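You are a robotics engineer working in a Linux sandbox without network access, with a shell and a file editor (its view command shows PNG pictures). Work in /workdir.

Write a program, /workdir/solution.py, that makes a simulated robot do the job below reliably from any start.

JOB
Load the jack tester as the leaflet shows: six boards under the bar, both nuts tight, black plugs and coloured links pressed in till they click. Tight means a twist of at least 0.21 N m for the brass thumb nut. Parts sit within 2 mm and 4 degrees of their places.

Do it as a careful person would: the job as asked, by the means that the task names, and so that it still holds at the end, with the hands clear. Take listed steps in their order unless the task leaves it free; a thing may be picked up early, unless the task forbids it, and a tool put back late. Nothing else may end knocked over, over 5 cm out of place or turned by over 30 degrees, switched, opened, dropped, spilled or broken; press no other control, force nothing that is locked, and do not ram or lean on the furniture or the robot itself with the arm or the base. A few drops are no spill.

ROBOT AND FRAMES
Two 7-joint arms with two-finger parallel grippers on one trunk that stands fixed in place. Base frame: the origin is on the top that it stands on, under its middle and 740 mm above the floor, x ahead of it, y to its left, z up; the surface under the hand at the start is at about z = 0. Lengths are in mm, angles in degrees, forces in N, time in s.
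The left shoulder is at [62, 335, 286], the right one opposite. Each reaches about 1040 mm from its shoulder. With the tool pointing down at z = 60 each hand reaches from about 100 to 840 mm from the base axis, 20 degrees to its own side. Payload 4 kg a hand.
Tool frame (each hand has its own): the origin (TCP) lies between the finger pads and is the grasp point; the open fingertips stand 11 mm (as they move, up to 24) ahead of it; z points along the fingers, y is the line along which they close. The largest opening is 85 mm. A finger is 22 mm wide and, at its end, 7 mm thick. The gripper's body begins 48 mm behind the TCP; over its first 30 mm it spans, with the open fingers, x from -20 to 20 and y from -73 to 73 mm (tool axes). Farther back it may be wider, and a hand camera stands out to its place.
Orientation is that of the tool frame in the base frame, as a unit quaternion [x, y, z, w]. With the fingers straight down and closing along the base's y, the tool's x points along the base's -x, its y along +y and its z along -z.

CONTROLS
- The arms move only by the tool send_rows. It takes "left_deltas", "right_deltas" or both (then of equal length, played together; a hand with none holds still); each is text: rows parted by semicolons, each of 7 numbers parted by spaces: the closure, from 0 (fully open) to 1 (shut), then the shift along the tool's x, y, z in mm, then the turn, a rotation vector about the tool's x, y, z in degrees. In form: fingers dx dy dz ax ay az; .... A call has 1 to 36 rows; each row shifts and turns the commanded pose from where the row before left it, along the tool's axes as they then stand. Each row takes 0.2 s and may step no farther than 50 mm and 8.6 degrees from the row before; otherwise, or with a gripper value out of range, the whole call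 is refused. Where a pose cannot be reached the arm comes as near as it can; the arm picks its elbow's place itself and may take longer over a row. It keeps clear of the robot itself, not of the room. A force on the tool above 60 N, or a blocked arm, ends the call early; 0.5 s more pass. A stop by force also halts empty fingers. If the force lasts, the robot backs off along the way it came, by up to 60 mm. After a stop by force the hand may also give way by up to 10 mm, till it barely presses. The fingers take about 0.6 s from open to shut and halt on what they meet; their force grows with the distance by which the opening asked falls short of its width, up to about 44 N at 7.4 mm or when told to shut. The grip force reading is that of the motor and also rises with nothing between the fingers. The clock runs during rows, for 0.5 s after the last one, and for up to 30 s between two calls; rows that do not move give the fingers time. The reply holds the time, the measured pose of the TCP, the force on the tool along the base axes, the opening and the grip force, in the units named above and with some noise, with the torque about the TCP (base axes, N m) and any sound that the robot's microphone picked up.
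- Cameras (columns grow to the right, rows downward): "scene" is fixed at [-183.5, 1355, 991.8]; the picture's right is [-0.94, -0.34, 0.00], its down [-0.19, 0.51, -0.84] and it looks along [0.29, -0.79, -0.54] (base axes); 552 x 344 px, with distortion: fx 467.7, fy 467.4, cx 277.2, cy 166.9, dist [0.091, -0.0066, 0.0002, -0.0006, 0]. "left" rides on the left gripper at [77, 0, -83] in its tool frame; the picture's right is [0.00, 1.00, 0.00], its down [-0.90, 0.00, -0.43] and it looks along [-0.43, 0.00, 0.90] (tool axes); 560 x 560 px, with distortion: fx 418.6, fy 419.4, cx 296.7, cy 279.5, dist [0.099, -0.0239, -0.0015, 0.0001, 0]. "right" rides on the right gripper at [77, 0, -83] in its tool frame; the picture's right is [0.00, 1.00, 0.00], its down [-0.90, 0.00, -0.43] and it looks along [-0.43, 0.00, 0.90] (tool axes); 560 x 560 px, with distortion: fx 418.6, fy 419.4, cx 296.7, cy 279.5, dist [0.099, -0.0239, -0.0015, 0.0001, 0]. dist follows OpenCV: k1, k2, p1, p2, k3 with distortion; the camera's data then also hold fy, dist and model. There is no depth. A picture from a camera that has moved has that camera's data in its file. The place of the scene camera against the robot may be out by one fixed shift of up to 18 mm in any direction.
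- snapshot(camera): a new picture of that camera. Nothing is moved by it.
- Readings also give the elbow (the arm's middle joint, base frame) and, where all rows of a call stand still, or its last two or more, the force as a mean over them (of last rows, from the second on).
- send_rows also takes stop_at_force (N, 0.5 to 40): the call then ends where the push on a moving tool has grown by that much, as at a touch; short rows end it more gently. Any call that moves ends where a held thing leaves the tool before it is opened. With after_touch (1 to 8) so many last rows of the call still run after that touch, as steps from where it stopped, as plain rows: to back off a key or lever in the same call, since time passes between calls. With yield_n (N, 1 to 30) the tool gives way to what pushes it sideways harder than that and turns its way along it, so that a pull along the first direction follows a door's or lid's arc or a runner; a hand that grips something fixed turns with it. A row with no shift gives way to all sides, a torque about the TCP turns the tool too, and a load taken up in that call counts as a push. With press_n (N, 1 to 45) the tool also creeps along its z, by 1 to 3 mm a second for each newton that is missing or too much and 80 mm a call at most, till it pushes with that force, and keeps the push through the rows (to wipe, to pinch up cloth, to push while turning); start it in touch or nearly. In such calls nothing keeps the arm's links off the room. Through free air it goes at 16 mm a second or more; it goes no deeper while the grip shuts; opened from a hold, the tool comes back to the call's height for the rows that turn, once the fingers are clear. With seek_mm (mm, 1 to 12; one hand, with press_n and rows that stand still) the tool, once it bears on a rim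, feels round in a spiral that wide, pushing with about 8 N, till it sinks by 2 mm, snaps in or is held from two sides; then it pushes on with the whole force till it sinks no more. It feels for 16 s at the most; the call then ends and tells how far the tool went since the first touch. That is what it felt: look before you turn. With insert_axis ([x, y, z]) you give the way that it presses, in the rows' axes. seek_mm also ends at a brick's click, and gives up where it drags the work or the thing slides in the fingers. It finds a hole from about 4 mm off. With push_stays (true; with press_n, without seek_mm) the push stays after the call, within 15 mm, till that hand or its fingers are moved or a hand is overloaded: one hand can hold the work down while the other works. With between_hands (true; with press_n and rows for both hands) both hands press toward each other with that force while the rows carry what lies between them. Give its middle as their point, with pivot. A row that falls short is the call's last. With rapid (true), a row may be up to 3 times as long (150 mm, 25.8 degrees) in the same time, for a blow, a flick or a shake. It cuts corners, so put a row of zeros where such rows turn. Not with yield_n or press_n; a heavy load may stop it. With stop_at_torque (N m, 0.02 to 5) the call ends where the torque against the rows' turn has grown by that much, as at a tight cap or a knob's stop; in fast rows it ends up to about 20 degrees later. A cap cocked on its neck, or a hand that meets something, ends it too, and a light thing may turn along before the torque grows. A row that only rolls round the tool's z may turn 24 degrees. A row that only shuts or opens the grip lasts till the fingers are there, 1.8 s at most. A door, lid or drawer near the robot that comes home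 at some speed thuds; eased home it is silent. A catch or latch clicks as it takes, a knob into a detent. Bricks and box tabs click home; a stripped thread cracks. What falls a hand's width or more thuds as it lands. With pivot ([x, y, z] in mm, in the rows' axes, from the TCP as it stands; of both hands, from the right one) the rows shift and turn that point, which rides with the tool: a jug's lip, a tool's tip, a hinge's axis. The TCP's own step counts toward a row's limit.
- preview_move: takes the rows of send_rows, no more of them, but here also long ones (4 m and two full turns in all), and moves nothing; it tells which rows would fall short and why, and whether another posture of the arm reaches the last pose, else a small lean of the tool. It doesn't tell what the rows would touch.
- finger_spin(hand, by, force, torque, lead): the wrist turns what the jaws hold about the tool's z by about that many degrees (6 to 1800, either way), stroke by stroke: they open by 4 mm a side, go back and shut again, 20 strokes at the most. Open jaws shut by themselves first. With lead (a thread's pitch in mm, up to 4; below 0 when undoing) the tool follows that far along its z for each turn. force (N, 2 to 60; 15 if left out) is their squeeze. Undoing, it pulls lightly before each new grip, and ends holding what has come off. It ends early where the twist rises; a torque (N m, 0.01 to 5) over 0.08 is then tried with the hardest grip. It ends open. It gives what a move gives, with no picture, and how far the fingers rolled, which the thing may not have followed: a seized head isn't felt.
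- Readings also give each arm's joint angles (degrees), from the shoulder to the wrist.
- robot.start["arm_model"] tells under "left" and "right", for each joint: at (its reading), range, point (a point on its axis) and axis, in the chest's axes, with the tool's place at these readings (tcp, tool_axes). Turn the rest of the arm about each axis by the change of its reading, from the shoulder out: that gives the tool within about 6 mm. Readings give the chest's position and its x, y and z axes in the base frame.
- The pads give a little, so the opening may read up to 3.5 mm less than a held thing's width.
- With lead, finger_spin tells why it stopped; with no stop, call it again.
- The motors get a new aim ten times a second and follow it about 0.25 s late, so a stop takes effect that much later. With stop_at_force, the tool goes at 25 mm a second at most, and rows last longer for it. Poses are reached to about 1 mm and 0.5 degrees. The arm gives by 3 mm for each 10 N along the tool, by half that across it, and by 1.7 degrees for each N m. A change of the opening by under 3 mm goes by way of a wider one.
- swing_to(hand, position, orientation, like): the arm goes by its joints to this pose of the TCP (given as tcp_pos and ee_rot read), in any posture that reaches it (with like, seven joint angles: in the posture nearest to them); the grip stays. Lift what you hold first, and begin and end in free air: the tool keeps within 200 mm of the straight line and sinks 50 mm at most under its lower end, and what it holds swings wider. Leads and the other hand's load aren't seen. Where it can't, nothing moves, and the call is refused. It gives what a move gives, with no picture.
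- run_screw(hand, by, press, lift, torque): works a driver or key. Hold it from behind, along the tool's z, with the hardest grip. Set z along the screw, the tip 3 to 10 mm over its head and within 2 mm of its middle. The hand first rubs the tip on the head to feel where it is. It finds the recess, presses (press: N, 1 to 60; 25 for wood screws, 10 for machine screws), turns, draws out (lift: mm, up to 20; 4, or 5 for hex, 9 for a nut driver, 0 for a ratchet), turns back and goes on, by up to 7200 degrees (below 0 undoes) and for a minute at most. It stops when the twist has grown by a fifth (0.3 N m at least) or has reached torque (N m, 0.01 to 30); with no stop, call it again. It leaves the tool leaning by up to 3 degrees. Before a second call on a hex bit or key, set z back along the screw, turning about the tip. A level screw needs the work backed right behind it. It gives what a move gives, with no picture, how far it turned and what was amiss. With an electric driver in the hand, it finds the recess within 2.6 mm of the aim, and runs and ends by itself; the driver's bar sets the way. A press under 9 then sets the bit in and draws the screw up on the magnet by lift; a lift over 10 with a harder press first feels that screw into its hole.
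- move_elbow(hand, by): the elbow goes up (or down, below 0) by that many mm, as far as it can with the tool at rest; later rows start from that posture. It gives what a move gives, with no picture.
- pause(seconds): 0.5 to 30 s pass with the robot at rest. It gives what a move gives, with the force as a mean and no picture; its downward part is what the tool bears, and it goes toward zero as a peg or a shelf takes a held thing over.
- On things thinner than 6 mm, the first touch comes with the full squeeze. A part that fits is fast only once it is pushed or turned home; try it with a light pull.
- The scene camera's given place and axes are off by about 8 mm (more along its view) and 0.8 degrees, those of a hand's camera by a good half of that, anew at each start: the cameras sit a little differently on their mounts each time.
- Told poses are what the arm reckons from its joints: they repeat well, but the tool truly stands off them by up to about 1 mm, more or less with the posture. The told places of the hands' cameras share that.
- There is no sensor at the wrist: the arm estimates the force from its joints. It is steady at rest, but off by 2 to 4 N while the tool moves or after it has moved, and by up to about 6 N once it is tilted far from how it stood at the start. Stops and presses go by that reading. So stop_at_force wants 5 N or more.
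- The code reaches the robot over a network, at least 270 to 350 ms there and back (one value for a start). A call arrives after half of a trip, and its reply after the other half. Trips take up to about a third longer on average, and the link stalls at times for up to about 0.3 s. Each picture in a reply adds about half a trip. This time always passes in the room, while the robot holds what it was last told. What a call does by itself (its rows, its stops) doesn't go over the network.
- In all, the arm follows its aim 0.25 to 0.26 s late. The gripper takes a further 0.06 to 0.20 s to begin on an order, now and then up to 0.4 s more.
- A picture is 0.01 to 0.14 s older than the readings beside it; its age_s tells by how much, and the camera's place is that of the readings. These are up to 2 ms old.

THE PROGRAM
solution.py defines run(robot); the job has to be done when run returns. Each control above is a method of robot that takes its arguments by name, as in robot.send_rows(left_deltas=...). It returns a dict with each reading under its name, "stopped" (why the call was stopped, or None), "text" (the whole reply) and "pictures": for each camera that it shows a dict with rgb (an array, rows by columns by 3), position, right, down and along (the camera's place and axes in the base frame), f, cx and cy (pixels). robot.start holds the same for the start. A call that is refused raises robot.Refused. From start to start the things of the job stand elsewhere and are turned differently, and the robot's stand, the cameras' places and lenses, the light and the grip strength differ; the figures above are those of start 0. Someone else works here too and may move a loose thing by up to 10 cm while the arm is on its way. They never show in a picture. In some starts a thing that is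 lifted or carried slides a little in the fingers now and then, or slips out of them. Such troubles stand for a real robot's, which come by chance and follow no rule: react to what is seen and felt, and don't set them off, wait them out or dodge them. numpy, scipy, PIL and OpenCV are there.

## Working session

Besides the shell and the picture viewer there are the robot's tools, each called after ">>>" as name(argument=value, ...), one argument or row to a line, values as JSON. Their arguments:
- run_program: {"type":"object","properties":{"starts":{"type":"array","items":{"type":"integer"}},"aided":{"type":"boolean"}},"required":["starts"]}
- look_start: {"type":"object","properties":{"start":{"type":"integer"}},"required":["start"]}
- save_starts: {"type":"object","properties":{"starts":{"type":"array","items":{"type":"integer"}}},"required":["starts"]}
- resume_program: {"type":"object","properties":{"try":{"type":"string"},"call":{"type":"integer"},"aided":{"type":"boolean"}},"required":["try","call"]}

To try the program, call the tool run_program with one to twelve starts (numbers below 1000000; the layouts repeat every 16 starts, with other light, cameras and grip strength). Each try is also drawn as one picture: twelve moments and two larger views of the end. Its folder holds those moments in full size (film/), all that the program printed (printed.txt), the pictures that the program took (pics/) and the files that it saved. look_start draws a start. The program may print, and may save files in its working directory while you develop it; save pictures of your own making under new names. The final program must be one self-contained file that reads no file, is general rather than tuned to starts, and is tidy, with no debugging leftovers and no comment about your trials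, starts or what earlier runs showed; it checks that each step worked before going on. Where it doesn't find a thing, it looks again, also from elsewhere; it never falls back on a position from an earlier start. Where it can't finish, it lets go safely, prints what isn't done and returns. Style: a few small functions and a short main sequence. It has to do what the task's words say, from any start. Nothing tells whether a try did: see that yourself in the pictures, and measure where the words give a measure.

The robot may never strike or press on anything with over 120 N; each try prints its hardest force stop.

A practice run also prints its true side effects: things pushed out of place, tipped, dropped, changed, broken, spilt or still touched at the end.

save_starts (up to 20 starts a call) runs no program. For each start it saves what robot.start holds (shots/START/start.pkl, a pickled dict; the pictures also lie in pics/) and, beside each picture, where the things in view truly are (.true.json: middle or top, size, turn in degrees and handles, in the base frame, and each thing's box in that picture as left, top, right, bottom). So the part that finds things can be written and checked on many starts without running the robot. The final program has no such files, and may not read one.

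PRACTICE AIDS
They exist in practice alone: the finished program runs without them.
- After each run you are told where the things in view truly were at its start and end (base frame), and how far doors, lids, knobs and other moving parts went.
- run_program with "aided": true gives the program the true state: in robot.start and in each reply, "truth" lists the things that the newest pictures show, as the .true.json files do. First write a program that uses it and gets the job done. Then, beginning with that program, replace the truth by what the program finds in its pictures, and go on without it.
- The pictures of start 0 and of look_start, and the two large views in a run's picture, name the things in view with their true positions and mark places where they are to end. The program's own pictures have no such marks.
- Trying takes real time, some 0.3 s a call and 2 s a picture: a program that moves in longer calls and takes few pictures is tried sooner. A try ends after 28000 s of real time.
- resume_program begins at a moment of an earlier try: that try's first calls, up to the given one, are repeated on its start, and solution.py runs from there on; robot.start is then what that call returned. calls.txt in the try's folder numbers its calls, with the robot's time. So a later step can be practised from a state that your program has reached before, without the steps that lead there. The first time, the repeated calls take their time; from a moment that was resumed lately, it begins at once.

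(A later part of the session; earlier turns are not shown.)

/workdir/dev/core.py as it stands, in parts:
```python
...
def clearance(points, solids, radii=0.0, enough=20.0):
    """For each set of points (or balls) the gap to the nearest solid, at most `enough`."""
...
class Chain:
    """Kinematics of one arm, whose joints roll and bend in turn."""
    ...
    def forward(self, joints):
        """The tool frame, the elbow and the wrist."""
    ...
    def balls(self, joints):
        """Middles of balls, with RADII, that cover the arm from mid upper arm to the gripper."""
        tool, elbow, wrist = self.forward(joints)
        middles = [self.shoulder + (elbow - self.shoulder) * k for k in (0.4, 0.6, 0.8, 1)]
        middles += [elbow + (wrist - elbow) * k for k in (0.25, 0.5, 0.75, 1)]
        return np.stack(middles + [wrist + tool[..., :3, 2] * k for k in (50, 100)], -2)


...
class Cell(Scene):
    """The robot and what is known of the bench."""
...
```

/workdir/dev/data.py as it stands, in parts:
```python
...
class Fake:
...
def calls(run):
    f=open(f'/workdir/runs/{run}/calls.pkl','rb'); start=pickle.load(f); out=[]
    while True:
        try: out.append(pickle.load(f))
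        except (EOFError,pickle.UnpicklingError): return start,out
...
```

```bash
cd /workdir/dev; cat tr.sh nt.sh; ./tr.sh 023_start106 500 590 230 | cut -c1-260
```

```text
#!/bin/bash
# tr.sh run from to : compact trace between call numbers
awk -v a=$2 -v b=$3 '$1 ~ /^[0-9]+$/ {n=$1} n>=a && n<=b' /workdir/runs/$1/trace.txt | sed -E 's/ \[[0-9]+\+[0-9.]+\]//; s/ q=\[[^]]*\]//; s/send_ //; s/ t=[0-9.]+//; s/\{.stop_at_force.: ([0-9.]+)\}/SF\1/; s/stopped in row ([0-9]+) \([a-z]+ hand\)/STOP\1/; s/; the commanded pose is now the measured one//' | sed -E "s/: the force on the tool changed by as much as was asked; the commanded pose now lies on the row.s line,as far along as the tool got//" | cut -c1-${4:-260}
#!/bin/bash
# nt.sh run from to [pattern]: notes only
awk -v a=$2 -v b=$3 '$1 ~ /^[0-9]+$/ {n=$1; next} n>=a && n<=b && !/review -> *$/ && !/fill ===/ && !/is_seated -> True/ && !/audit/ {$1=""; print n $0}' /workdir/runs/$1/trace.txt | grep -E "${4:-.}" | tr -s ' ' | cut -c1-${5:-150}
500 l n=1  p=[281.6,-0.1,79.0] F=[1.9,3.6,2.2] gap=19.2/0.0 
501 l n=6  p=[243.5,-36.1,99.7] F=[2.3,5.0,1.2] gap=19.2/0.0 left hand out of reach,approached as far as the arm can: row 5 (row 5: the arm would meet the other arm; short by 9.0 mm and 0.0 degrees)
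502 l n=1  p=[243.7,-35.9,99.3] F=[2.3,5.0,1.1] gap=84.8/0.1 
503 snaps l
504 snaps r
      # is_seated -> True
      # fill === plug y=-20
505 r n=4  p=[437.3,-2.3,259.5] F=[-1.5,-1.5,-0.6] gap=85.2/0.1 
swing_to REFUSED it found no way there; nothing moved
swing_to REFUSED it found no way there; nothing moved
506 r n=8  p=[484.3,-112.5,270.0] F=[-1.6,0.8,2.2] gap=85.2/0.1 
507 r n=7  p=[499.5,-227.8,279.1] F=[0.0,1.5,0.4] gap=85.2/0.0 
swing_to REFUSED it found no way there; nothing moved
508 r n=7  p=[485.5,-330.6,286.2] F=[0.1,0.7,-0.2] gap=85.2/0.0 right hand out of reach,approached as far as the arm can: row 6 (row 6: the arm would meet the other arm; short by 10.0 mm and 1.0 degrees)
      # PRINT Trying again: the right arm did not arrive: None.
      # fill === plug y=-20
swing_to REFUSED it found no way there; nothing moved
swing_to REFUSED it found no way there; nothing moved
509 r n=5  p=[485.6,-330.7,286.3] F=[0.4,1.9,0.2] gap=85.2/0.1 right hand out of reach,approached as far as the arm can: row 1 (row 1: the arm would meet the other arm; short by 20.0 mm and 2.0 degrees)
      # PRINT Trying again: the right arm did not arrive: None.
swing_to REFUSED it found no way there; nothing moved
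swing_to REFUSED it found no way there; nothing moved
510 r n=5  p=[485.6,-330.7,286.3] F=[1.3,1.7,0.2] gap=85.2/0.1 right hand out of reach,approached as far as the arm can: row 1 (row 1: the arm would meet the other arm; short by 20.0 mm and 2.0 degrees)
swing_to REFUSED it found no way there; nothing moved
swing_to REFUSED it found no way there; nothing moved
511 r n=5  p=[485.6,-330.7,286.3] F=[0.5,1.4,-0.6] gap=85.2/0.0 right hand out of reach,approached as far as the arm can: row 1 (row 1: the arm would meet the other arm; short by 20.0 mm and 2.0 degrees)
swing_to REFUSED it found no way there; nothing moved
swing_to REFUSED it found no way there; nothing moved
512 r n=5  p=[485.6,-330.7,286.3] F=[0.9,1.4,0.1] gap=85.2/0.0 right hand out of reach,approached as far as the arm can: row 1 (row 1: the arm would meet the other arm; short by 20.0 mm and 2.0 degrees)
swing_to REFUSED it found no way there; nothing moved
swing_to REFUSED it found no way there; nothing moved
513 r n=5  p=[485.6,-330.7,286.3] F=[0.3,1.0,0.4] gap=85.2/0.1 right hand out of reach,approached as far as the arm can: row 1 (row 1: the arm would meet the other arm; short by 20.0 mm and 2.0 degrees)
swing_to REFUSED it found no way there; nothing moved
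swing_to REFUSED it found no way there; nothing moved
514 r n=5  p=[485.6,-330.7,286.3] F=[1.3,1.1,-0.2] gap=85.2/0.1 right hand out of reach,approached as far as the arm can: row 1 (row 1: the arm would meet the other arm; short by 20.0 mm and 2.0 degrees)
swing_to REFUSED it found no way there; nothing moved
swing_to REFUSED it found no way there; nothing moved
515 r n=5  p=[485.6,-330.7,286.3] F=[0.4,2.2,0.0] gap=85.2/0.0 right hand out of reach,approached as far as the arm can: row 1 (row 1: the arm would meet the other arm; short by 20.0 mm and 2.0 degrees)
swing_to REFUSED it found no way there; nothing moved
swing_to REFUSED it found no way there; nothing moved
516 r n=5  p=[485.6,-330.7,286.3] F=[-0.5,2.1,0.3] gap=85.2/0.1 right hand out of reach,approached as far as the arm can: row 1 (row 1: the arm would meet the other arm; short by 20.0 mm and 2.0 degrees)
swing_to REFUSED it found no way there; nothing moved
swing_to REFUSED it found no way there; nothing moved
517 r n=5  p=[485.6,-330.7,286.3] F=[-0.5,1.9,0.6] gap=85.2/0.0 right hand out of reach,approached as far as the arm can: row 1 (row 1: the arm would meet the other arm; short by 20.0 mm and 2.0 degrees)
swing_to REFUSED it found no way there; nothing moved
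swing_to REFUSED it found no way there; nothing moved
518 r n=5  p=[485.6,-330.7,286.3] F=[-0.8,2.3,0.6] gap=85.2/0.1 right hand out of reach,approached as far as the arm can: row 1 (row 1: the arm would meet the other arm; short by 20.0 mm and 2.0 degrees)
swing_to REFUSED it found no way there; nothing moved
swing_to REFUSED it found no way there; nothing moved
519 r n=5  p=[485.6,-330.6,286.3] F=[-1.3,1.8,0.2] gap=85.2/0.1 right hand out of reach,approached as far as the arm can: row 1 (row 1: the arm would meet the other arm; short by 20.0 mm and 2.0 degrees)
swing_to REFUSED it found no way there; nothing moved
swing_to REFUSED it found no way there; nothing moved
520 r n=5  p=[485.6,-330.7,286.3] F=[-1.1,1.5,0.1] gap=85.2/0.0 right hand out of reach,approached as far as the arm can: row 1 (row 1: the arm would meet the other arm; short by 20.0 mm and 2.0 degrees)
swing_to REFUSED it found no way there; nothing moved
swing_to REFUSED it found no way there; nothing moved
521 r n=5  p=[485.6,-330.7,286.3] F=[-1.0,1.7,-0.5] gap=85.2/0.1 right hand out of reach,approached as far as the arm can: row 1 (row 1: the arm would meet the other arm; short by 20.0 mm and 2.0 degrees)
swing_to REFUSED it found no way there; nothing moved
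swing_to REFUSED it found no way there; nothing moved
522 r n=5  p=[485.6,-330.6,286.3] F=[-1.5,1.8,0.2] gap=85.2/0.0 right hand out of reach,approached as far as the arm can: row 1 (row 1: the arm would meet the other arm; short by 20.0 mm and 2.0 degrees)
swing_to REFUSED it found no way there; nothing moved
swing_to REFUSED it found no way there; nothing moved
523 r n=5  p=[485.6,-330.7,286.3] F=[-1.0,2.0,0.3] gap=85.2/0.1 right hand out of reach,approached as far as the arm can: row 1 (row 1: the arm would meet the other arm; short by 20.0 mm and 2.0 degrees)
swing_to REFUSED it found no way there; nothing moved
swing_to REFUSED it found no way there; nothing moved
524 r n=5  p=[485.6,-330.7,286.3] F=[-2.5,1.5,0.6] gap=85.2/0.0 right hand out of reach,approached as far as the arm can: row 1 (row 1: the arm would meet the other arm; short by 20.0 mm and 2.0 degrees)
swing_to REFUSED it found no way there; nothing moved
swing_to REFUSED it found no way there; nothing moved
525 r n=5  p=[485.6,-330.7,286.3] F=[-0.8,1.8,0.9] gap=85.2/0.0 right hand out of reach,approached as far as the arm can: row 1 (row 1: the arm would meet the other arm; short by 20.0 mm and 2.0 degrees)
swing_to REFUSED it found no way there; nothing moved
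swing_to REFUSED it found no way there; nothing moved
526 r n=5  p=[485.6,-330.7,286.3] F=[-1.1,1.3,1.0] gap=85.2/0.1 right hand out of reach,approached as far as the arm can: row 1 (row 1: the arm would meet the other arm; short by 20.0 mm and 2.0 degrees)
swing_to REFUSED it found no way there; nothing moved
swing_to REFUSED it found no way there; nothing moved
527 r n=6  p=[479.5,-346.3,282.2] F=[0.1,0.2,2.0] gap=85.2/0.1 right hand out of reach,approached as far as the arm can: row 2 (row 2: the arm would meet the other arm; short by 18.0 mm and 1.0 degrees)
swing_to REFUSED it found no way there; nothing moved
swing_to REFUSED it found no way there; nothing moved
528 r n=5  p=[479.6,-346.2,282.4] F=[-0.5,-0.7,2.4] gap=85.2/0.1 right hand out of reach,approached as far as the arm can: row 1 (row 1: the arm would meet the other arm; short by 20.0 mm and 2.0 degrees)
swing_to REFUSED it found no way there; nothing moved
swing_to REFUSED it found no way there; nothing moved
529 r n=5  p=[479.6,-346.2,282.4] F=[-0.6,-0.5,1.6] gap=85.2/0.0 right hand out of reach,approached as far as the arm can: row 1 (row 1: the arm would meet the other arm; short by 20.0 mm and 2.0 degrees)
swing_to REFUSED it found no way there; nothing moved
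swing_to REFUSED it found no way there; nothing moved
530 r n=5  p=[479.6,-346.2,282.4] F=[-0.1,0.0,1.1] gap=85.2/0.1 right hand out of reach,approached as far as the arm can: row 1 (row 1: the arm would meet the other arm; short by 20.0 mm and 2.0 degrees)
swing_to REFUSED it found no way there; nothing moved
swing_to REFUSED it found no way there; nothing moved
531 r n=5  p=[479.6,-346.2,282.4] F=[0.5,0.0,0.7] gap=85.2/0.0 right hand out of reach,approached as far as the arm can: row 1 (row 1: the arm would meet the other arm; short by 20.0 mm and 2.0 degrees)
swing_to REFUSED it found no way there; nothing moved
swing_to REFUSED it found no way there; nothing moved
532 r n=5  p=[479.6,-346.2,282.4] F=[0.5,-0.2,1.1] gap=85.2/0.1 right hand out of reach,approached as far as the arm can: row 1 (row 1: the arm would meet the other arm; short by 20.0 mm and 2.0 degrees)
533 swing l  p=[401.8,167.6,157.3] F=[-0.3,2.5,2.2] gap=84.8/0.1 
534 swing l  p=[395.6,397.8,208.9] F=[-0.4,-0.1,1.7] gap=84.8/0.0 
535 swing l  p=[271.2,552.2,253.9] F=[1.3,-0.4,-0.8] gap=84.8/0.1 
536 swing l  p=[108.4,600.6,293.9] F=[2.3,-0.7,0.5] gap=84.8/0.1 
537 swing r  p=[114.1,46.1,407.4] F=[-1.1,0.6,1.1] gap=85.2/0.0 
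538 swing r  p=[380.8,292.0,164.7] F=[-0.4,1.1,1.9] gap=85.2/0.0 
539 snaps r
540 swing r  p=[274.3,305.7,181.7] F=[0.6,-1.6,0.5] gap=85.2/0.1 
541 snaps r
      # review -> 
542 r n=4  p=[274.0,306.0,224.9] F=[0.8,0.5,0.9] gap=85.2/0.1 
543 swing r  p=[540.7,-4.6,258.2] F=[1.1,0.8,-0.4] gap=85.2/0.1 
544 swing r  p=[541.7,-357.1,280.8] F=[2.0,1.9,0.5] gap=85.2/0.1 
545 swing r  p=[346.6,-578.8,293.1] F=[1.6,2.8,0.1] gap=85.2/0.1 
546 swing r  p=[108.6,-601.1,294.6] F=[0.9,-1.0,0.6] gap=85.2/0.2 
547 swing l  p=[223.7,401.6,182.3] F=[1.7,0.7,-0.2] gap=84.8/0.1 
548 snaps l
549 swing l  p=[230.1,337.6,210.3] F=[0.4,-1.2,0.8] gap=84.8/0.1 
550 swing l  p=[227.3,284.6,248.0] F=[0.5,0.5,0.4] gap=84.8/0.0 
551 swing l  p=[206.4,297.5,182.2] F=[0.2,0.3,1.9] gap=84.8/0.0 
552 snaps l
      # review -> 
553 swing l  p=[421.8,312.3,187.6] F=[0.0,0.0,-0.6] gap=84.8/0.0 
554 snaps l
555 swing l  p=[502.1,376.0,181.9] F=[0.1,-1.1,0.9] gap=84.8/0.0 
556 snaps l
      # review -> 
557 l n=7  p=[603.3,402.1,182.6] F=[1.0,-1.3,-0.8] gap=84.8/0.2 
558 snaps l
559 swing l  p=[566.2,306.7,187.5] F=[0.4,1.1,-0.2] gap=84.8/0.1 
560 snaps l
      # review -> 
561 swing l  p=[374.4,525.2,182.7] F=[0.0,-1.7,0.3] gap=84.8/0.2 
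562 snaps l
563 swing l  p=[313.1,589.8,256.8] F=[0.5,0.1,0.0] gap=84.8/0.1 
564 l n=5  p=[314.0,583.3,187.5] F=[1.3,0.4,0.7] gap=84.8/0.0 
565 snaps l
      # review -> 
566 swing l  p=[183.0,583.9,187.5] F=[0.8,-0.3,1.2] gap=84.8/0.0 
567 snaps l
568 swing l  p=[227.6,510.9,186.8] F=[-0.9,1.2,1.5] gap=84.8/0.0 
569 snaps l
      # review -> 
570 swing l  p=[425.5,479.5,183.4] F=[0.5,2.7,-0.2] gap=84.8/0.0 
571 snaps l
572 swing l  p=[443.4,584.2,187.6] F=[1.4,-0.7,-0.1] gap=84.8/0.0 
573 snaps l
      # review -> 
574 swing l  p=[504.6,545.2,182.6] F=[1.1,1.8,-0.6] gap=84.8/0.1 
575 snaps l
576 swing l  p=[576.7,457.7,173.3] F=[-0.9,2.2,2.0] gap=84.8/0.0 
577 snaps l
      # review -> 
578 swing l  p=[121.6,546.0,173.6] F=[-0.5,0.0,2.5] gap=84.8/0.0 
579 snaps l
580 swing l  p=[121.8,546.2,273.2] F=[-0.7,-0.4,1.2] gap=84.8/0.2 
581 swing l  p=[6.3,578.7,183.1] F=[1.1,1.5,0.9] gap=84.8/0.0 
582 snaps l
      # review -> 
583 swing r  p=[347.1,-294.5,143.1] F=[-0.7,1.1,2.0] gap=85.2/0.1 
584 snaps r
585 swing r  p=[414.5,-201.5,157.2] F=[-1.4,0.0,-0.1] gap=85.2/0.0 
586 snaps r
      # review -> -yellowlink[121,-231,27]t2s0.79 +yellowlink[121,-231,20]t0s0.91 +plug[-23,-148,34]t66s0.59 +plug[32,-182,19]t36s0.57
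      # fill === plug y=-20
587 swing r  p=[317.3,-163.8,140.4] F=[2.6,-1.0,-0.9] gap=85.2/0.1 
588 snaps r
589 swing r  p=[294.0,-155.1,143.0] F=[1.8,0.9,0.0] gap=85.2/0.1 
590 snaps r
      # review -> 
```

```bash
cd /workdir/dev; awk '$1>=480 && $1<=510 && $1 ~ /^[0-9]+$/' ../runs/023_start106/trace.txt | cut -c1-230; cat data.py | head -80
```

```text
480 [1259+1.3] send_ l n=3  t=1383.1 p=[211.2,-16.5,62.2] F=[-0.7,0.6,1.3] gap=23.1/0.1 q=[42,41,-5,110,-32,48,143] 
481 [1260+1.1] send_ l n=3  t=1384.6 p=[211.2,-16.7,62.4] F=[-1.2,-0.4,1.9] gap=23.1/0.1 q=[42,41,-4,110,-31,48,143] 
482 [1261+2.9] send_ l n=12 {'stop_at_force': 8} t=1387.8 p=[192.2,-21.3,27.9] F=[-0.6,-0.8,1.1] gap=23.1/0.0 q=[43,45,-7,112,-34,42,144] 
483 [1264+1.2] send_ l n=1  t=1389.1 p=[192.4,-21.4,28.1] F=[-0.6,-1.9,1.0] gap=12.8/43.8 q=[43,45,-7,112,-34,42,144] 
484 [1265+2.4] send_ l n=7 {'stop_at_force': 25} t=1391.3 p=[192.5,-21.9,53.4] F=[-0.5,-2.0,0.1] gap=12.8/44.0 q=[43,41,-7,112,-32,45,142] 
485 [1268+1.6] send_ l n=4  t=1393.0 p=[191.9,-21.2,83.0] F=[-0.2,-0.4,-0.7] gap=12.8/44.0 q=[44,37,-5,112,-31,49,140] 
486 [1269+10.2] swing l  t=1401.7 p=[281.6,0.7,160.6] F=[1.3,5.5,1.5] gap=12.8/44.0 q=[86,49,0,92,42,88,28] 
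487 [1279+2.7] send_ l n=4  t=1403.4 p=[283.1,0.8,116.4] F=[3.2,3.6,1.4] gap=12.8/43.5 q=[86,54,0,92,42,84,25] 
488 [1282+2.2] snaps l
489 [1284+7.9] swing r  t=1407.3 p=[440.4,-439.5,293.5] F=[-1.8,-2.0,0.5] gap=85.2/0.0 q=[-27,23,2,84,-16,88,7] 
490 [1292+7.6] swing r  t=1410.7 p=[437.6,-0.6,259.9] F=[0.1,0.3,-0.1] gap=85.2/0.1 q=[22,48,-1,57,-32,104,12] 
491 [1300+3.5] send_ r n=4  t=1412.3 p=[437.5,-2.0,214.8] F=[-1.6,-1.1,3.1] gap=85.2/0.1 q=[22,50,-1,61,-31,99,16] 
492 [1304+1.8] snaps r
493 [1306+4.4] send_ l n=4  t=1414.7 p=[282.7,0.3,96.3] F=[2.0,3.7,1.7] gap=12.8/43.8 q=[86,56,0,92,42,83,24] 
494 [1310+3.3] send_ l n=3  t=1416.2 p=[282.7,0.3,96.4] F=[2.1,4.0,1.8] gap=12.8/43.9 q=[86,56,0,92,42,83,24] 
495 [1313+2.7] send_ l n=3  t=1417.7 p=[282.1,1.1,96.3] F=[2.0,3.9,1.8] gap=12.8/43.7 q=[86,56,0,92,42,83,24] 
496 [1316+3.0] send_ l n=3  t=1419.1 p=[281.5,0.5,96.6] F=[1.9,4.6,1.4] gap=12.8/43.8 q=[86,56,-1,92,42,82,24] 
497 [1319+3.0] send_ l n=3  t=1420.6 p=[282.4,0.1,96.5] F=[2.4,3.8,0.8] gap=12.8/43.9 q=[87,56,0,92,42,83,23] 
498 [1322+5.8] send_ l n=15 {'stop_at_force': 6} t=1423.2 p=[281.9,0.4,86.7] F=[2.3,3.0,-0.8] gap=12.8/43.9 q=[86,57,0,92,42,82,23] stopped in row 9 (left hand): the force on the tool changed by as much as was asked; the commanded
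499 [1328+9.6] send_ l n=12 {'press_n': 24,'insert_axis': [0.8648758427051403,0.004789791953006768,0.5019629813025268]} t=1426.4 p=[281.7,-0.0,78.7] F=[-1.8,7.1,23.8] gap=12.8/43.9 q=[87,59,0,91,42,82,22] heard: snap
500 [1337+4.3] send_ l n=1  t=1428.3 p=[281.6,-0.1,79.0] F=[1.9,3.6,2.2] gap=19.2/0.0 q=[87,59,0,91,42,82,22] 
501 [1342+1.5] send_ l n=6  t=1430.1 p=[243.5,-36.1,99.7] F=[2.3,5.0,1.2] gap=19.2/0.0 q=[90,59,-2,84,40,89,24] left hand out of reach,approached as far as the arm can: row 5 (row 5: the arm would meet the other arm; short by 9.0 
502 [1343+1.0] send_ l n=1  t=1431.7 p=[243.7,-35.9,99.3] F=[2.3,5.0,1.1] gap=84.8/0.1 q=[90,59,-2,84,40,89,24] 
503 [1344+1.1] snaps l
504 [1345+1.5] snaps r
505 [1347+1.3] send_ r n=4  t=1434.6 p=[437.3,-2.3,259.5] F=[-1.5,-1.5,-0.6] gap=85.2/0.1 q=[22,48,-2,58,-31,104,12] 
506 [1350+1.7] send_ r n=8  t=1437.8 p=[484.3,-112.5,270.0] F=[-1.6,0.8,2.2] gap=85.2/0.1 q=[23,43,27,65,-41,107,23] 
507 [1352+1.9] send_ r n=7  t=1440.2 p=[499.5,-227.8,279.1] F=[0.0,1.5,0.4] gap=85.2/0.0 q=[22,41,50,73,-45,109,33] 
508 [1355+1.6] send_ r n=7  t=1442.6 p=[485.5,-330.6,286.2] F=[0.1,0.7,-0.2] gap=85.2/0.0 q=[22,44,72,79,-49,113,43] right hand out of reach,approached as far as the arm can: row 6 (row 6: the arm would meet the other arm; short b
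509 [1359+0.8] send_ r n=5  t=1444.4 p=[485.6,-330.7,286.3] F=[0.4,1.9,0.2] gap=85.2/0.1 q=[22,44,72,79,-48,113,43] right hand out of reach,approached as far as the arm can: row 1 (row 1: the arm would meet the other arm; short by
510 [1362+0.7] send_ r n=5  t=1446.2 p=[485.6,-330.7,286.3] F=[1.3,1.7,0.2] gap=85.2/0.1 q=[22,44,72,79,-48,113,43] right hand out of reach,approached as far as the arm can: row 1 (row 1: the arm would meet the other arm; short by
import pickle,glob,time,sys
from core import *
import core
np.set_printoptions(precision=2,suppress=True,linewidth=200)
OFF={2:(0,100),15:(0,100),4:(0,-100),8:(0,-100),9:(0,-100),11:(0,300),13:(0,400),14:(0,500),12:(-50,-150)}
class Fake:
    Refused=RuntimeError
    def __init__(s,start): s.start=start
def tester0(s): return frame(np.r_[np.add((315,-5),OFF.get(s%16,(0,0))),0])
def load(s):
    f=sorted(glob.glob(f'/workdir/runs/*_start{s}/log.pkl'))[-1]
    d=pickle.load(open(f,'rb')); cell=Cell(Fake(d['start'])); cell.views=[]; arms={a.side:a for a in cell.arms}
    for l in d['log']:
        a=arms[l['side']]; o=cell.other(a)
        v=View(l['picture'],l['tool'],a,l['gap'],o.solids(l['other'])); v.tag=l['tag']; v.truth=l['truth']; cell.views.append(v)
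    return cell
STARTS=[0,2,3,7,9,10,11,12,13,14,15]
def draw(view,items,k=2,crop=None,text=None,out=None):
    """items: (solids,pose,bgr)"""
    im=cv2.resize(view.rgb[:,:,::-1],None,fx=k,fy=k,interpolation=cv2.INTER_CUBIC)
    for solids,pose,col in items:
        p,n,c=outline(solids,carry(inv(pose),view.eye[None])[0],2.5/view.scale(pose[:3,3])*2/k*1.5)
        for u in (view.project(carry(pose,p))+.5)*k-.5:
            if abs(u).max()<1e4: cv2.circle(im,(int(u[0]*16),int(u[1]*16)),8,col,-1,cv2.LINE_AA,4)
    if crop is not None:
        c,r=crop; u=(view.project(np.array([c],float))[0]+.5)*k; r=int(r*view.scale(np.array(c))*k)
        im=cv2.getRectSubPix(im,(2*r,2*r),tuple(map(float,u.round()+.5)))
    if out: im=cv2.resize(im,(out,out),interpolation=cv2.INTER_AREA)
    if text: cv2.putText(im,text,(3,12),0,0.42,(0,255,255),1,cv2.LINE_AA)
    return im
def show(ims,cols,name='a'):
    h=max(i.shape[0] for i in ims); w=max(i.shape[1] for i in ims)
    ims=[cv2.copyMakeBorder(i,0,h-i.shape[0],0,w-i.shape[1],0) for i in ims]
    while len(ims)%cols: ims.append(ims[0]*0)
    cv2.imwrite(f'/workdir/view/{name}.jpg',np.vstack([np.hstack(ims[i:i+cols]) for i in range(0,len(ims),cols)]),[1,93])
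def vec(T): return np.concatenate(offset(np.eye(4),T))

def loadcal(s):
    cell=load(s); T=cell.tester=tester0(s)
    try: CAL=pickle.load(open('/workdir/dev/cal2.pkl','rb'))
    except FileNotFoundError: CAL={}
    for a in cell.arms:
        if (s,a.side) not in CAL:
            c=T@inv(calibrate(a,[v for v in cell.views if v.tag=='cal' and v.arm is a],T)); CAL[s,a.side]=a.mount,c,a.gains
            pickle.dump(CAL,open('/workdir/dev/cal2.pkl','wb'))
        a.mount,a.correction,a.gains=CAL[s,a.side]
    cell.fixtures=placed(fixture_shapes(),T); cell.standing+=placed(neighbour_shapes(),T)
    return cell
NAMES={'jack board':'board','clamp bar':'bar','brass thumb nut':'nut','black test plug':'plug','red link plug':'red link','yellow link plug':'yellow link','blue link plug':'blue link'}
def truths(views):
    seen=[]
    for v in views:
        for t in v.truth or []:
            if t['name'] in NAMES and not any(norm(np.subtract(t['centre'],s['centre']))<5 for s in seen): seen.append(t)
    return seen
def centre(p): return carry(p.pose,np.array([[0,0,9.5 if p.kind.name=='board' else 0]]))[0]
def match(p,T):
    c=[t for t in T if NAMES[t['name']]==p.kind.name]
    if not c: return None,99
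    t=min(c,key=lambda t:norm(centre(p)-t['centre'])); return t,norm(centre(p)-t['centre'])
def tilt(p): return angle_between(p.pose[:3,2],Z)
def calls(run):
    f=open(f'/workdir/runs/{run}/calls.pkl','rb'); start=pickle.load(f); out=[]
    while True:
        try: out.append(pickle.load(f))
        except (EOFError,pickle.UnpicklingError): return start,out
def told(r,side): return frame(r[side+'_tcp_pos'],Rotation.from_quat(r[side+'_ee_rot']).as_rotvec(degrees=True))
import harness,os,re
def state(run,n,name):
    """latest state of that name at or before call n"""
    fs=glob.glob(f'/workdir/runs/{run}/states/*_{name}.pkl'); num=lambda f:int(os.path.basename(f).split('_')[0])
    return harness.load(max((f for f in fs if num(f)<=n),key=num),vars(core))
def states(batch,name):
    for f in sorted(glob.glob(f'/workdir/runs/{batch}*/states/*_{name}.pkl'),key=lambda f:[int(x) for x in re.findall(r'\d+',f)]):
        b,s,n=re.findall(r'\d+',f)[:3]
        if os.path.basename(f)==f'{n}_{name}.pkl': yield f'{s}:{n}',harness.load(f,vars(core))
def raw(run,n,size=None):
    while not os.path.exists(f'/workdir/runs/{run}/raw/{n}.npy'): n-=1
    im=np.load(f'/workdir/runs/{run}/raw/{n}.npy')[:,:,::-1].copy()
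    if size: im=cv2.resize(im,(size,size),interpolation=cv2.INTER_AREA)
```

```bash
cd /workdir/dev; cat src/70_plan.py; cat > /tmp/t1.py <<'E'
import sys; sys.path.insert(0,'/workdir/dev')
from data import *
start,cs=calls('023_start106')
cell=Cell(Fake(start)); l,r=cell.arms
for q in ([87,59,0,91,42,82,22],[90,59,-2,84,40,89,24],[86,49,0,92,42,88,28]):
    q=np.array(q,float); b=l.chain.balls(q)
    print(l.chain.forward(q)[1:], [clearance(b[i:i+1],r.column,Chain.RADII[i:i+1],200) for i in range(len(b))])
E
python3 /tmp/t1.py; grep -l "would meet" ../runs/0*/trace.txt | xargs grep -c "would meet"
```

```text
# ---------------------------------------------------------------- planning grips

HOVER = 70.0
MOST_LEAN = 66.0
ALL_TILTS = np.arange(-165, 181, 15)
SKEWS = list(product(range(-12, 13, 3), range(-24, 25, 12), range(-30, 31, 6)))  # shift, lean and twist of a grip


class Hold:
    """A pair of faces that a part can be gripped by.

    In each of the frames the fingers close along y and reach down to z = 0. The face is given by its
    ranges of x and z there; `share` is how much of it the pads cover in a good grip.
    """

    def __init__(self, frames, width, face, share, tilts, cost=0.0):
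        tilts, face = np.array(tilts), lattice(face[0], (0, 0), face[1], 2)
        height = 11 * (np.abs(np.sin(np.radians(tilts))) + np.abs(np.cos(np.radians(tilts))))
        tools = frame(np.outer(height, Z)) @ turned(Y, 180 + tilts) @ frame((11 - tip_reach(width)) * Z)
        self.tools = combined(frames, tools)
        self.faces = np.repeat(carry(frames, np.vstack([face - width / 2 * Y, face + width / 2 * Y])), len(tilts), 0)
        self.width, self.share, self.cost = width, share, cost

    def firmness(self, tools, faces):
        x, _, z = np.moveaxis(carry(inv(tools), faces), -1, 0)
        depth = np.minimum(11 - np.abs(x), tip_reach(self.width) - z)
        return np.minimum(1, np.mean(np.split(ramp(depth, 0.5, 3), 2, -1), -1).min(0) / self.share)


@lru_cache(maxsize=None)
def holds_of(kind):
    """Those that cost 5 or more are only good for laying the part down elsewhere."""
    sideways, endways = turned(Z, 90), turned(X, 90)
    if kind is BOARD:
        return [Hold(combined(frame((0, 8, 10.9)), ROLLS), 11, ((0, 0), (0, 7)), 0.65, [0, -15, 15, -30, 30]),
                Hold(combined(frame((0, 4, -9)), sideways, HALF_TURN), 30, ((-17, 17), (10, 10)), 0.4, ALL_TILTS, 5)]
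    if kind is BAR:
        middle, ends = (frame(np.outer(places, X)) for places in ((0, -20, 20, -40, 40), (-65, 65, -90, 90, -115, 115, -135, 135)))
        across = combined(turned(X, np.array([0, 180])), frame(-6 * Z), HALF_TURN)
        return [Hold(combined(middle, across), 26, ((-20, 20), (2, 10)), 0.3, [0, -15, 15, -30, 30]),
                Hold(combined(ends, across), 26, ((-20, 20), (2, 10)), 0.3, [0, -30, 30], 5),
                Hold(combined(np.vstack([middle, ends]), HALF_TURN, endways, frame(-4 * Z), HALF_TURN), 8,
                     ((-20, 20), (0, 17)), 0.3, [0, -30, 30], 5)]
    if kind is NUT:
        return [Hold(combined(frame(-3 * Z), ROLLS), 28, ((0, 0), (1, 10)), 0.7, ALL_TILTS),
                Hold(combined(ROLLS, endways, frame(-6 * Z), HALF_TURN), 15, ((-6, 6), (0, 12)), 0.5, [0], 5)]
    if kind is PLUG:
        return [Hold(combined(frame(-5 * Z), ROLLS), 13, ((0, 0), (-2, 24)), 0.5, ALL_TILTS),
                Hold(combined(ROLLS, endways, frame(-5 * Z), HALF_TURN), 43, ((0, 0), (5, 5)), 1, [0], 6)]
    return [Hold(HALF_TURN, 13, ((-12, 12), (0, 19)), 0.4, ALL_TILTS),
            Hold(combined(sideways, HALF_TURN), 33, ((-2, 2), (0, 19)), 0.5, ALL_TILTS, 1),
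            Hold(combined(HALF_TURN, endways, frame(-5 * Z), HALF_TURN), 39, ((-8, 8), (5, 5)), 1, [0], 6)]


@dataclass(eq=False)
class Grip:
    part: Part
    cost: float
    tool: np.ndarray
    in_hand: np.ndarray  # the part's pose in the tool frame once the fingers have squared it up
    askew: np.ndarray  # how it moves in the tool frame as they do
    hold: Hold
    gap: float
    arm: Arm = None
    joints: np.ndarray = None  # the posture in which the hand hovers before it


def levelled(part):
    """The part's pose, a round one rolled about its own axis till its y axis is level."""
    roll = np.degrees(np.arctan2(part.pose[2, 1], part.pose[2, 0])) if part.kind.round else 0
    return part.pose @ turned(Z, roll)


def skew_cost(skew):
    return np.ceil(np.abs(skew) @ (2, 1, 1) / 12)


def free_grips(part, solids, skew=(0, 0, 0), spare=1.2):
    """The grips on a part that leave the hand some room to spare, each as deep as it can be."""
    pose, grips, (shift, lean, twist) = levelled(part), [], skew
    for hold, margin in product(holds_of(part.kind), (5, 2)):
        gap = hold.width + 2 * margin + abs(twist) / 2.5 + abs(lean) / 6
        pinch = frame((tip_reach(hold.width) - 5) * Z)
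        askew = pinch @ frame(turn=(lean, 0, twist)) @ inv(pinch)
        tools, faces = pose @ hold.tools @ frame(shift * X) @ askew, carry(pose, hold.faces)
        closing = frame((tip_reach(hold.width) - tip_reach(gap)) * Z)
        fine = (tools[:, 2, 2] < -0.42) & (np.abs(tools[:, 2, 1]) < 0.8)
        tools, faces = tools[fine], faces[fine]
        room = np.full(len(tools), -np.inf)
        for least_lift in (0, 0, 1.5, 2, 3, 3, 0):
            tight = (room < spare) & (hold.firmness(tools, faces) > 0.35)
            room[tight] = hand_clearance(tools[tight] @ closing, gap, solids, 4)
            tight &= room < spare
            ups = unit(Z - tools[tight, 2, 1, None] * tools[tight, :3, 1])
            tools[tight, :3, 3] += ups * np.maximum(spare + 0.1 - room[tight], least_lift)[:, None]
        firmness = hold.firmness(tools, faces)
        fine = (room >= spare) & (firmness > 0.35)
        tools, firmness = tools[fine], firmness[fine]
        way = np.array([hand_clearance(tools @ frame(-back * Z), gap, solids, 8) for back in (6, 15, 30, 50, HOVER)])
        cost = (hold.cost + skew_cost(skew) + 3 * (1 - firmness) + (5 - margin) / 4 + (8 - way.mean(0)) / 3
                + 5 * np.abs(tools[:, 2, 1]) + 2 * (1 + tools[:, 2, 2])
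                + np.maximum(0, norm(tools[:, :2, 3] - pose[:2, 3], axis=1) - 15) / 30)
        grips += [Grip(part, cost[n], tools[n], askew @ inv(tools[n]) @ part.pose, askew, hold, gap)
                  for n in np.flatnonzero(way.min(0) >= spare)]
    return grips


def best_posture(arm, starts, ends, solids, like):
    """For straight strokes: the cheapest posture at the start of each that keeps the arm clear, and its cost."""
    joints, cost = arm.chain.stroke_strain(starts, ends)
    cost = cost + np.nan_to_num(norm(joints - like, axis=-1)) / 150
    possible = np.isfinite(cost)
    postures = np.stack([joints[possible], arm.chain.inverse(ends)[possible]])
    room = clearance(arm.chain.balls(postures), solids, Chain.RADII, 30).min(0)
    cost[possible] += np.where(room < 8, np.inf, (30 - room) / 15)
    pick = np.arange(len(cost)), cost.argmin(1)
    return joints[pick], cost[pick]


def reachable(cell, grips, solids):
    """The grips that an arm can make, the cheapest first; those like one that was tried before cost more."""
    options, tools = [], np.array([grip.tool for grip in grips]).reshape(-1, 4, 4)
    for arm in cell.arms if grips else []:
        joints, cost = best_posture(arm, tools @ frame(-HOVER * Z), tools, solids, arm.joints)
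        for tried_by, tried in cell.tried_grips:
            apart, alike = norm((tools - tried)[:, :3, 3], axis=1), np.abs(tools[:, :3, 1] @ tried[:3, 1]) > 0.97
            cost += 3 * alike * (apart < 5) + (tried_by is arm) * (apart < 30)
        options += [replace(grip, cost=grip.cost + cost[n], arm=arm, joints=joints[n])
                    for n, grip in enumerate(grips) if np.isfinite(cost[n])]
    return sorted(options, key=lambda grip: grip.cost)


def placings(grip, poses, height, lean, solids):
    """The ways to lower a part, so gripped, into one of these poses: cost, pose and the posture above it."""
    tools, gap = poses @ inv(grip.in_hand), grip.hold.width + 8
    tools = tools[angle_between(tools[:, :3, 2], -Z) < lean]
    room = np.minimum(hand_clearance(tools, gap, solids, 8), hand_clearance(tools @ frame(-30 * Z), gap, solids, 8))
    tools, room = tools[room > 0.8], room[room > 0.8]
    if not len(tools):
        return []
    joints, cost = best_posture(grip.arm, moved(tools, (height + 20) * Z), tools, solids, grip.joints)
    cost += (8 - room) / 8 + 3 * (1 + tools[:, 2, 2]) - tools[:, 2, 0]
    return [(cost[n], tools[n] @ grip.in_hand, joints[n]) for n in np.argsort(cost) if np.isfinite(cost[n])]


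def seatings(grip, seat, solids):
    return placings(grip, seat.poses, seat.height, seat.lean, solids) if grip.hold.cost < 5 else []


def direct_grip(grips, seat, solids):
    """Which of these grips takes a part to its seat best, or None."""
    grips = [grip for grip in grips if grip.part.kind is seat.kind
             and angle_between((seat.poses @ inv(grip.in_hand))[:, :3, 2], -Z).min() < seat.lean]
    best, least = None, np.inf
    for n, grip in enumerate(grips[:80]):
        if grip.cost > least or (best and n > 25):
            break
        for cost, _, _ in seatings(grip, seat, solids)[:1]:
            if grip.cost + cost < least:
                best, least = grip, grip.cost + cost
    return best


def laying(kind, in_hand):
    """How to turn a held part to lay it on the bench, and the cost of what is then left to do."""
    options, back = [], -in_hand[2, :3]
    for up, tipping, cost in kind.lays + [(back, 0, 20)]:
        if kind.round and up[2] == 0:
            up = unit(back * (1, 1, 0) + 1e-6 * X)
        lean = angle_between(up, back)
        excess = max(0, lean - MOST_LEAN + 5)
        if excess <= tipping:
            up = turned(unit(np.cross(up, back)), excess)[:3, :3] @ up
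            options.append((cost + lean / 40 + excess / 10 + 3 * abs(in_hand[1, :3] @ up), upright(up)))
    return min(options, key=lambda option: option[0])


def plan_grip(cell, part, seat, skewness=0, spare=1.2):
    """The best grip on a part, askew only if it has to be, and whether it will do for seating the part."""
    solids, way, grips = cell.obstacles(part), cell.way_out(part), []
    for level in range(skewness + 1):
        fresh = [grip for skew in SKEWS if skew_cost(skew) == level for grip in free_grips(part, solids, skew, spare)
                 if not way.any() or min(abs(grip.tool[:3, 1] @ way), -grip.tool[2, 2]) > 0.98]
        grips = sorted(grips + reachable(cell, fresh, solids), key=lambda grip: grip.cost)
        if grips and grips[0].cost < 9 + level:
            break
    direct = direct_grip(grips, seat, solids)
    if direct and direct.cost < grips[0].cost + 6:
        return direct, True
    return min(grips, key=lambda grip: grip.cost + laying(part.kind, grip.in_hand)[0], default=None), False


def layings(cell, grip, seat):
    """Placings of a held part on the bare bench: first those from which it can go straight to its seat."""
    part, second_best = grip.part, []
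    solids, attitude = cell.obstacles(part), laying(part.kind, grip.in_hand)[1]
    points, radii = hand_balls(grip.hold.width + 8)
    lowest = min(carry(attitude, part.kind.points)[:, 2].min(),
                 (carry(attitude @ inv(grip.in_hand), points)[:, 2] - radii).min() - 1)
    spots = carry(cell.tester, np.array(list(product(range(-200, 261, 20), range(-560, 561, 20), [3.0]))))
    room = clearance(spots[:, None], [solid for solid in solids if solid is not BENCH], enough=60)
    worth = room / 10 - norm(spots - grip.arm.tool[:3, 3], axis=1) / 120 - 4 * ramp(spots[:, 0], 200, 80)
    worth -= 9 * (np.abs(norm((spots - grip.arm.chain.shoulder)[:, :2], axis=1) - 500) > 230)
    for _, tried in cell.tried_grips[-4:-1]:
        worth -= 3 * (norm(spots - tried[:3, 3], axis=1) < 60)
    for _ in range(16):
        spot = spots[worth.argmax()]
        worth[norm(spots - spot, axis=1) < 70] = -np.inf
        ways = placings(grip, combined(frame((*spot[:2], -lowest)), ROLLS[::2], attitude), 25, MOST_LEAN, solids)
        ways = [way for way in ways if clearance(carry(way[1], part.kind.points) + Z, solids) > 0]
        second_best += ways[:1]
        for way in ways:
            laid = Part(part.kind, cell.flattened(Part(part.kind, way[1]), 60, 20))
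            if part.kind is not seat.kind or (
                    laid.pose is not None and direct_grip(reachable(cell, free_grips(laid, solids), solids), seat, solids)):
                yield way
                break
    yield from second_best


def slide_length(points, way, walls):
    """How far a part that is close to a wall has to slide this way to get clear, or 0 if that does not help."""
    lengths = np.arange(0, 221, 10)
    room = clearance(points + np.outer(lengths, way)[:, None], walls, enough=18)
    room[np.minimum.accumulate(room) < min(room[0], 0) - 1] = -np.inf
    return lengths[room.argmax()] * (room[0] < 8 and room.max() > room[0] + 8)


def stroke_clearance(tools, stroke, walls):
    """The room that the shut fingers have along a level stroke from each of these frames, and above it."""
    room = np.full(len(tools), 4.0)
    for share, back in product(np.linspace(0, 1, int(norm(stroke) / 15) + 2), (0, 30, HOVER)):
        free = room > 0
        room[free] = np.minimum(room[free], hand_clearance(moved(tools[free], share * stroke) @ frame(-back * Z), 0, walls, 4))
    return room


def shoves(cell, part):
    """Ways to slide a part along the bench out of a tight spot, the best first.

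    Each is a cost, an arm, its posture above the start, the shut fingers' frame behind the part, and the stroke.
    """
    solids, points, options = cell.obstacles(part), carry(part.pose, part.kind.points), []
    walls = [solid for solid in solids if solid is not BENCH]
    leans = frame(np.outer((2.2, 6, 6, 6), Z), 20 * np.array([0 * X, X, -X, -Y]))
    tips = combined(frame(np.outer(range(-9, 10, 3), Y)), leans, ROLLS[::6], turned(Y, 180))
    for heading in moved(cell.tester, part.middle * (1, 1, 0) - cell.tester[:3, 3]) @ ROLLS:
        way = heading[:3, 0]
        length = slide_length(points, way, walls)
        if length and points[:, 2].min() < 3:
            tools = heading @ frame((((points - part.middle) @ way).min() - 17) * X) @ tips @ frame(-tip_reach(0) * Z)
            stroke = (length + 15) * way
            room = stroke_clearance(tools, stroke, walls)
            cost = np.where(room > 1.2, length / 30 + np.abs(tips[:, 1, 3]) / 4 + tips[:, 2, 3] / 2 - room, np.inf)
            for arm in cell.arms if np.isfinite(cost).any() else []:
                joints, strain = best_posture(arm, tools @ frame(-HOVER * Z), moved(tools, stroke), solids, arm.joints)
                options += [(cost[n] + strain[n], arm, joints[n], tools[n], stroke) for n in np.flatnonzero(np.isfinite(cost + strain))]
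    return sorted(options, key=lambda option: option[0])
(array([ 90.74, -29.71, 502.45]), array([  86.01, -187.35,  230.22])) [np.float64(200.0), np.float64(200.0), np.float64(200.0), np.float64(200.0), np.float64(183.05171374761716), np.float64(124.79617512344359), np.float64(66.80632388725284), np.float64(27.94534552007792), np.float64(70.8298333793337), np.float64(116.28984100541228)]
(array([ 71.87, -30.83, 502.45]), array([  48.  , -219.67,  251.95])) [np.float64(200.0), np.float64(200.0), np.float64(200.0), np.float64(200.0), np.float64(170.48282841849783), np.float64(106.04981892100497), np.float64(42.887802312214205), np.float64(-7.196758000063767), np.float64(26.004366899277187), np.float64(66.91023408549032)]
(array([ 94.  ,  13.89, 561.79]), array([  94.86, -184.36,  317.5 ])) [np.float64(200.0), np.float64(200.0), np.float64(200.0), np.float64(200.0), np.float64(200.0), np.float64(174.07459544869704), np.float64(107.77754150388017), np.float64(39.73342148138005), np.float64(76.8600788456729), np.float64(117.62327016223733)]
../runs/010_start10/trace.txt:1
../runs/023_start106/trace.txt:26
../runs/023_start127/trace.txt:1
```

```bash
cd /workdir/dev; ./nt.sh 023_start139 330 540 . 170
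```

```text
338 measure_load -> nut lean0 nv2 s0.76 [-0.3 -0.2 3.3 -0. -0.2 0. ]
343 lower -> [0.4 0.2 7.6 0.1 0.3 0. ]
362 take nut[90,93,3]t8s0.75
362 take_hold left w28 gap32 cost4.9 tilt8 skew[0. 0.] at[406.2 385. 28.2]
378 measure_load -> nut lean0 nv2 s0.49 [-0.1 0. -0.1 0. 0. -0. ]
386 lower -> [ 0.3 0.4 -1.8 0.1 -0.3 0.2]
392 measure_load -> nut lean1 nv2 s0.47 [-0.1 0. -0.1 0. 0.2 -0. ]
400 lower -> [ 0.7 0.3 -2.3 -0. 0. -0. ]
406 measure_load -> nut lean0 nv2 s0.51 [-0. 0. -0. 0. 0. -0.]
410 lower -> [ 0.3 0.5 -2.1 -0.1 -0.3 0.1]
412 PRINT Trying again: the nut did not go in.
412 lay_down
422 take nut[180,-279,3]t6s0.76
422 take_hold left w28 gap38 cost0.8 tilt6 skew[0. 0.] at[495.1 18.1 26. ]
437 measure_load -> nut lean0 nv2 s0.49 [-0.1 0. -0.1 0. -0.2 -0. ]
443 lower -> [ 0.4 -0.1 -2.2 0. -0. 0.2]
449 measure_load -> nut lean0 nv2 s0.52 [ 0.1 0. -0. 0. -0.2 -0. ]
457 lower -> [ 0.1 -0. -1.2 0.1 -0. 0.1]
463 measure_load -> nut lean0 nv2 s0.53 [ 0. 0. 0. -0. -0.2 -0. ]
471 lower -> [ 0.3 0. -1.2 -0. 0.1 -0.1]
473 PRINT Trying again: the nut did not go in.
473 lay_down
483 shove nut[181,-280,7]t176s0.84
483 shove -> False nut[181,-280,7]t176s0.84
483 take nut[181,-280,7]t176s0.84
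483 take_hold right w28 gap38 cost3.2 tilt47 skew[0. 0.] at[497.4 6.8 26.9]
495 lay_down
495 REFUSED it found no way there; nothing moved
506 take nut[220,-318,14]t90s0.89
506 take_hold left w28 gap38 cost1.0 tilt0 skew[0. 0.] at[539.9 -16.8 26.5]
521 lay_down
537 review -> -nut[241,-320,36]t29s0.00 +nut[237,-325,7]t0s0.90
537 shove nut[237,-325,7]t0s0.90
537 shove -> False nut[237,-325,7]t0s0.90
537 take nut[237,-325,7]t0s0.90
537 take_hold right w28 gap38 cost0.5 tilt0 skew[0. 0.] at[552.5 -29.4 28.2]
```

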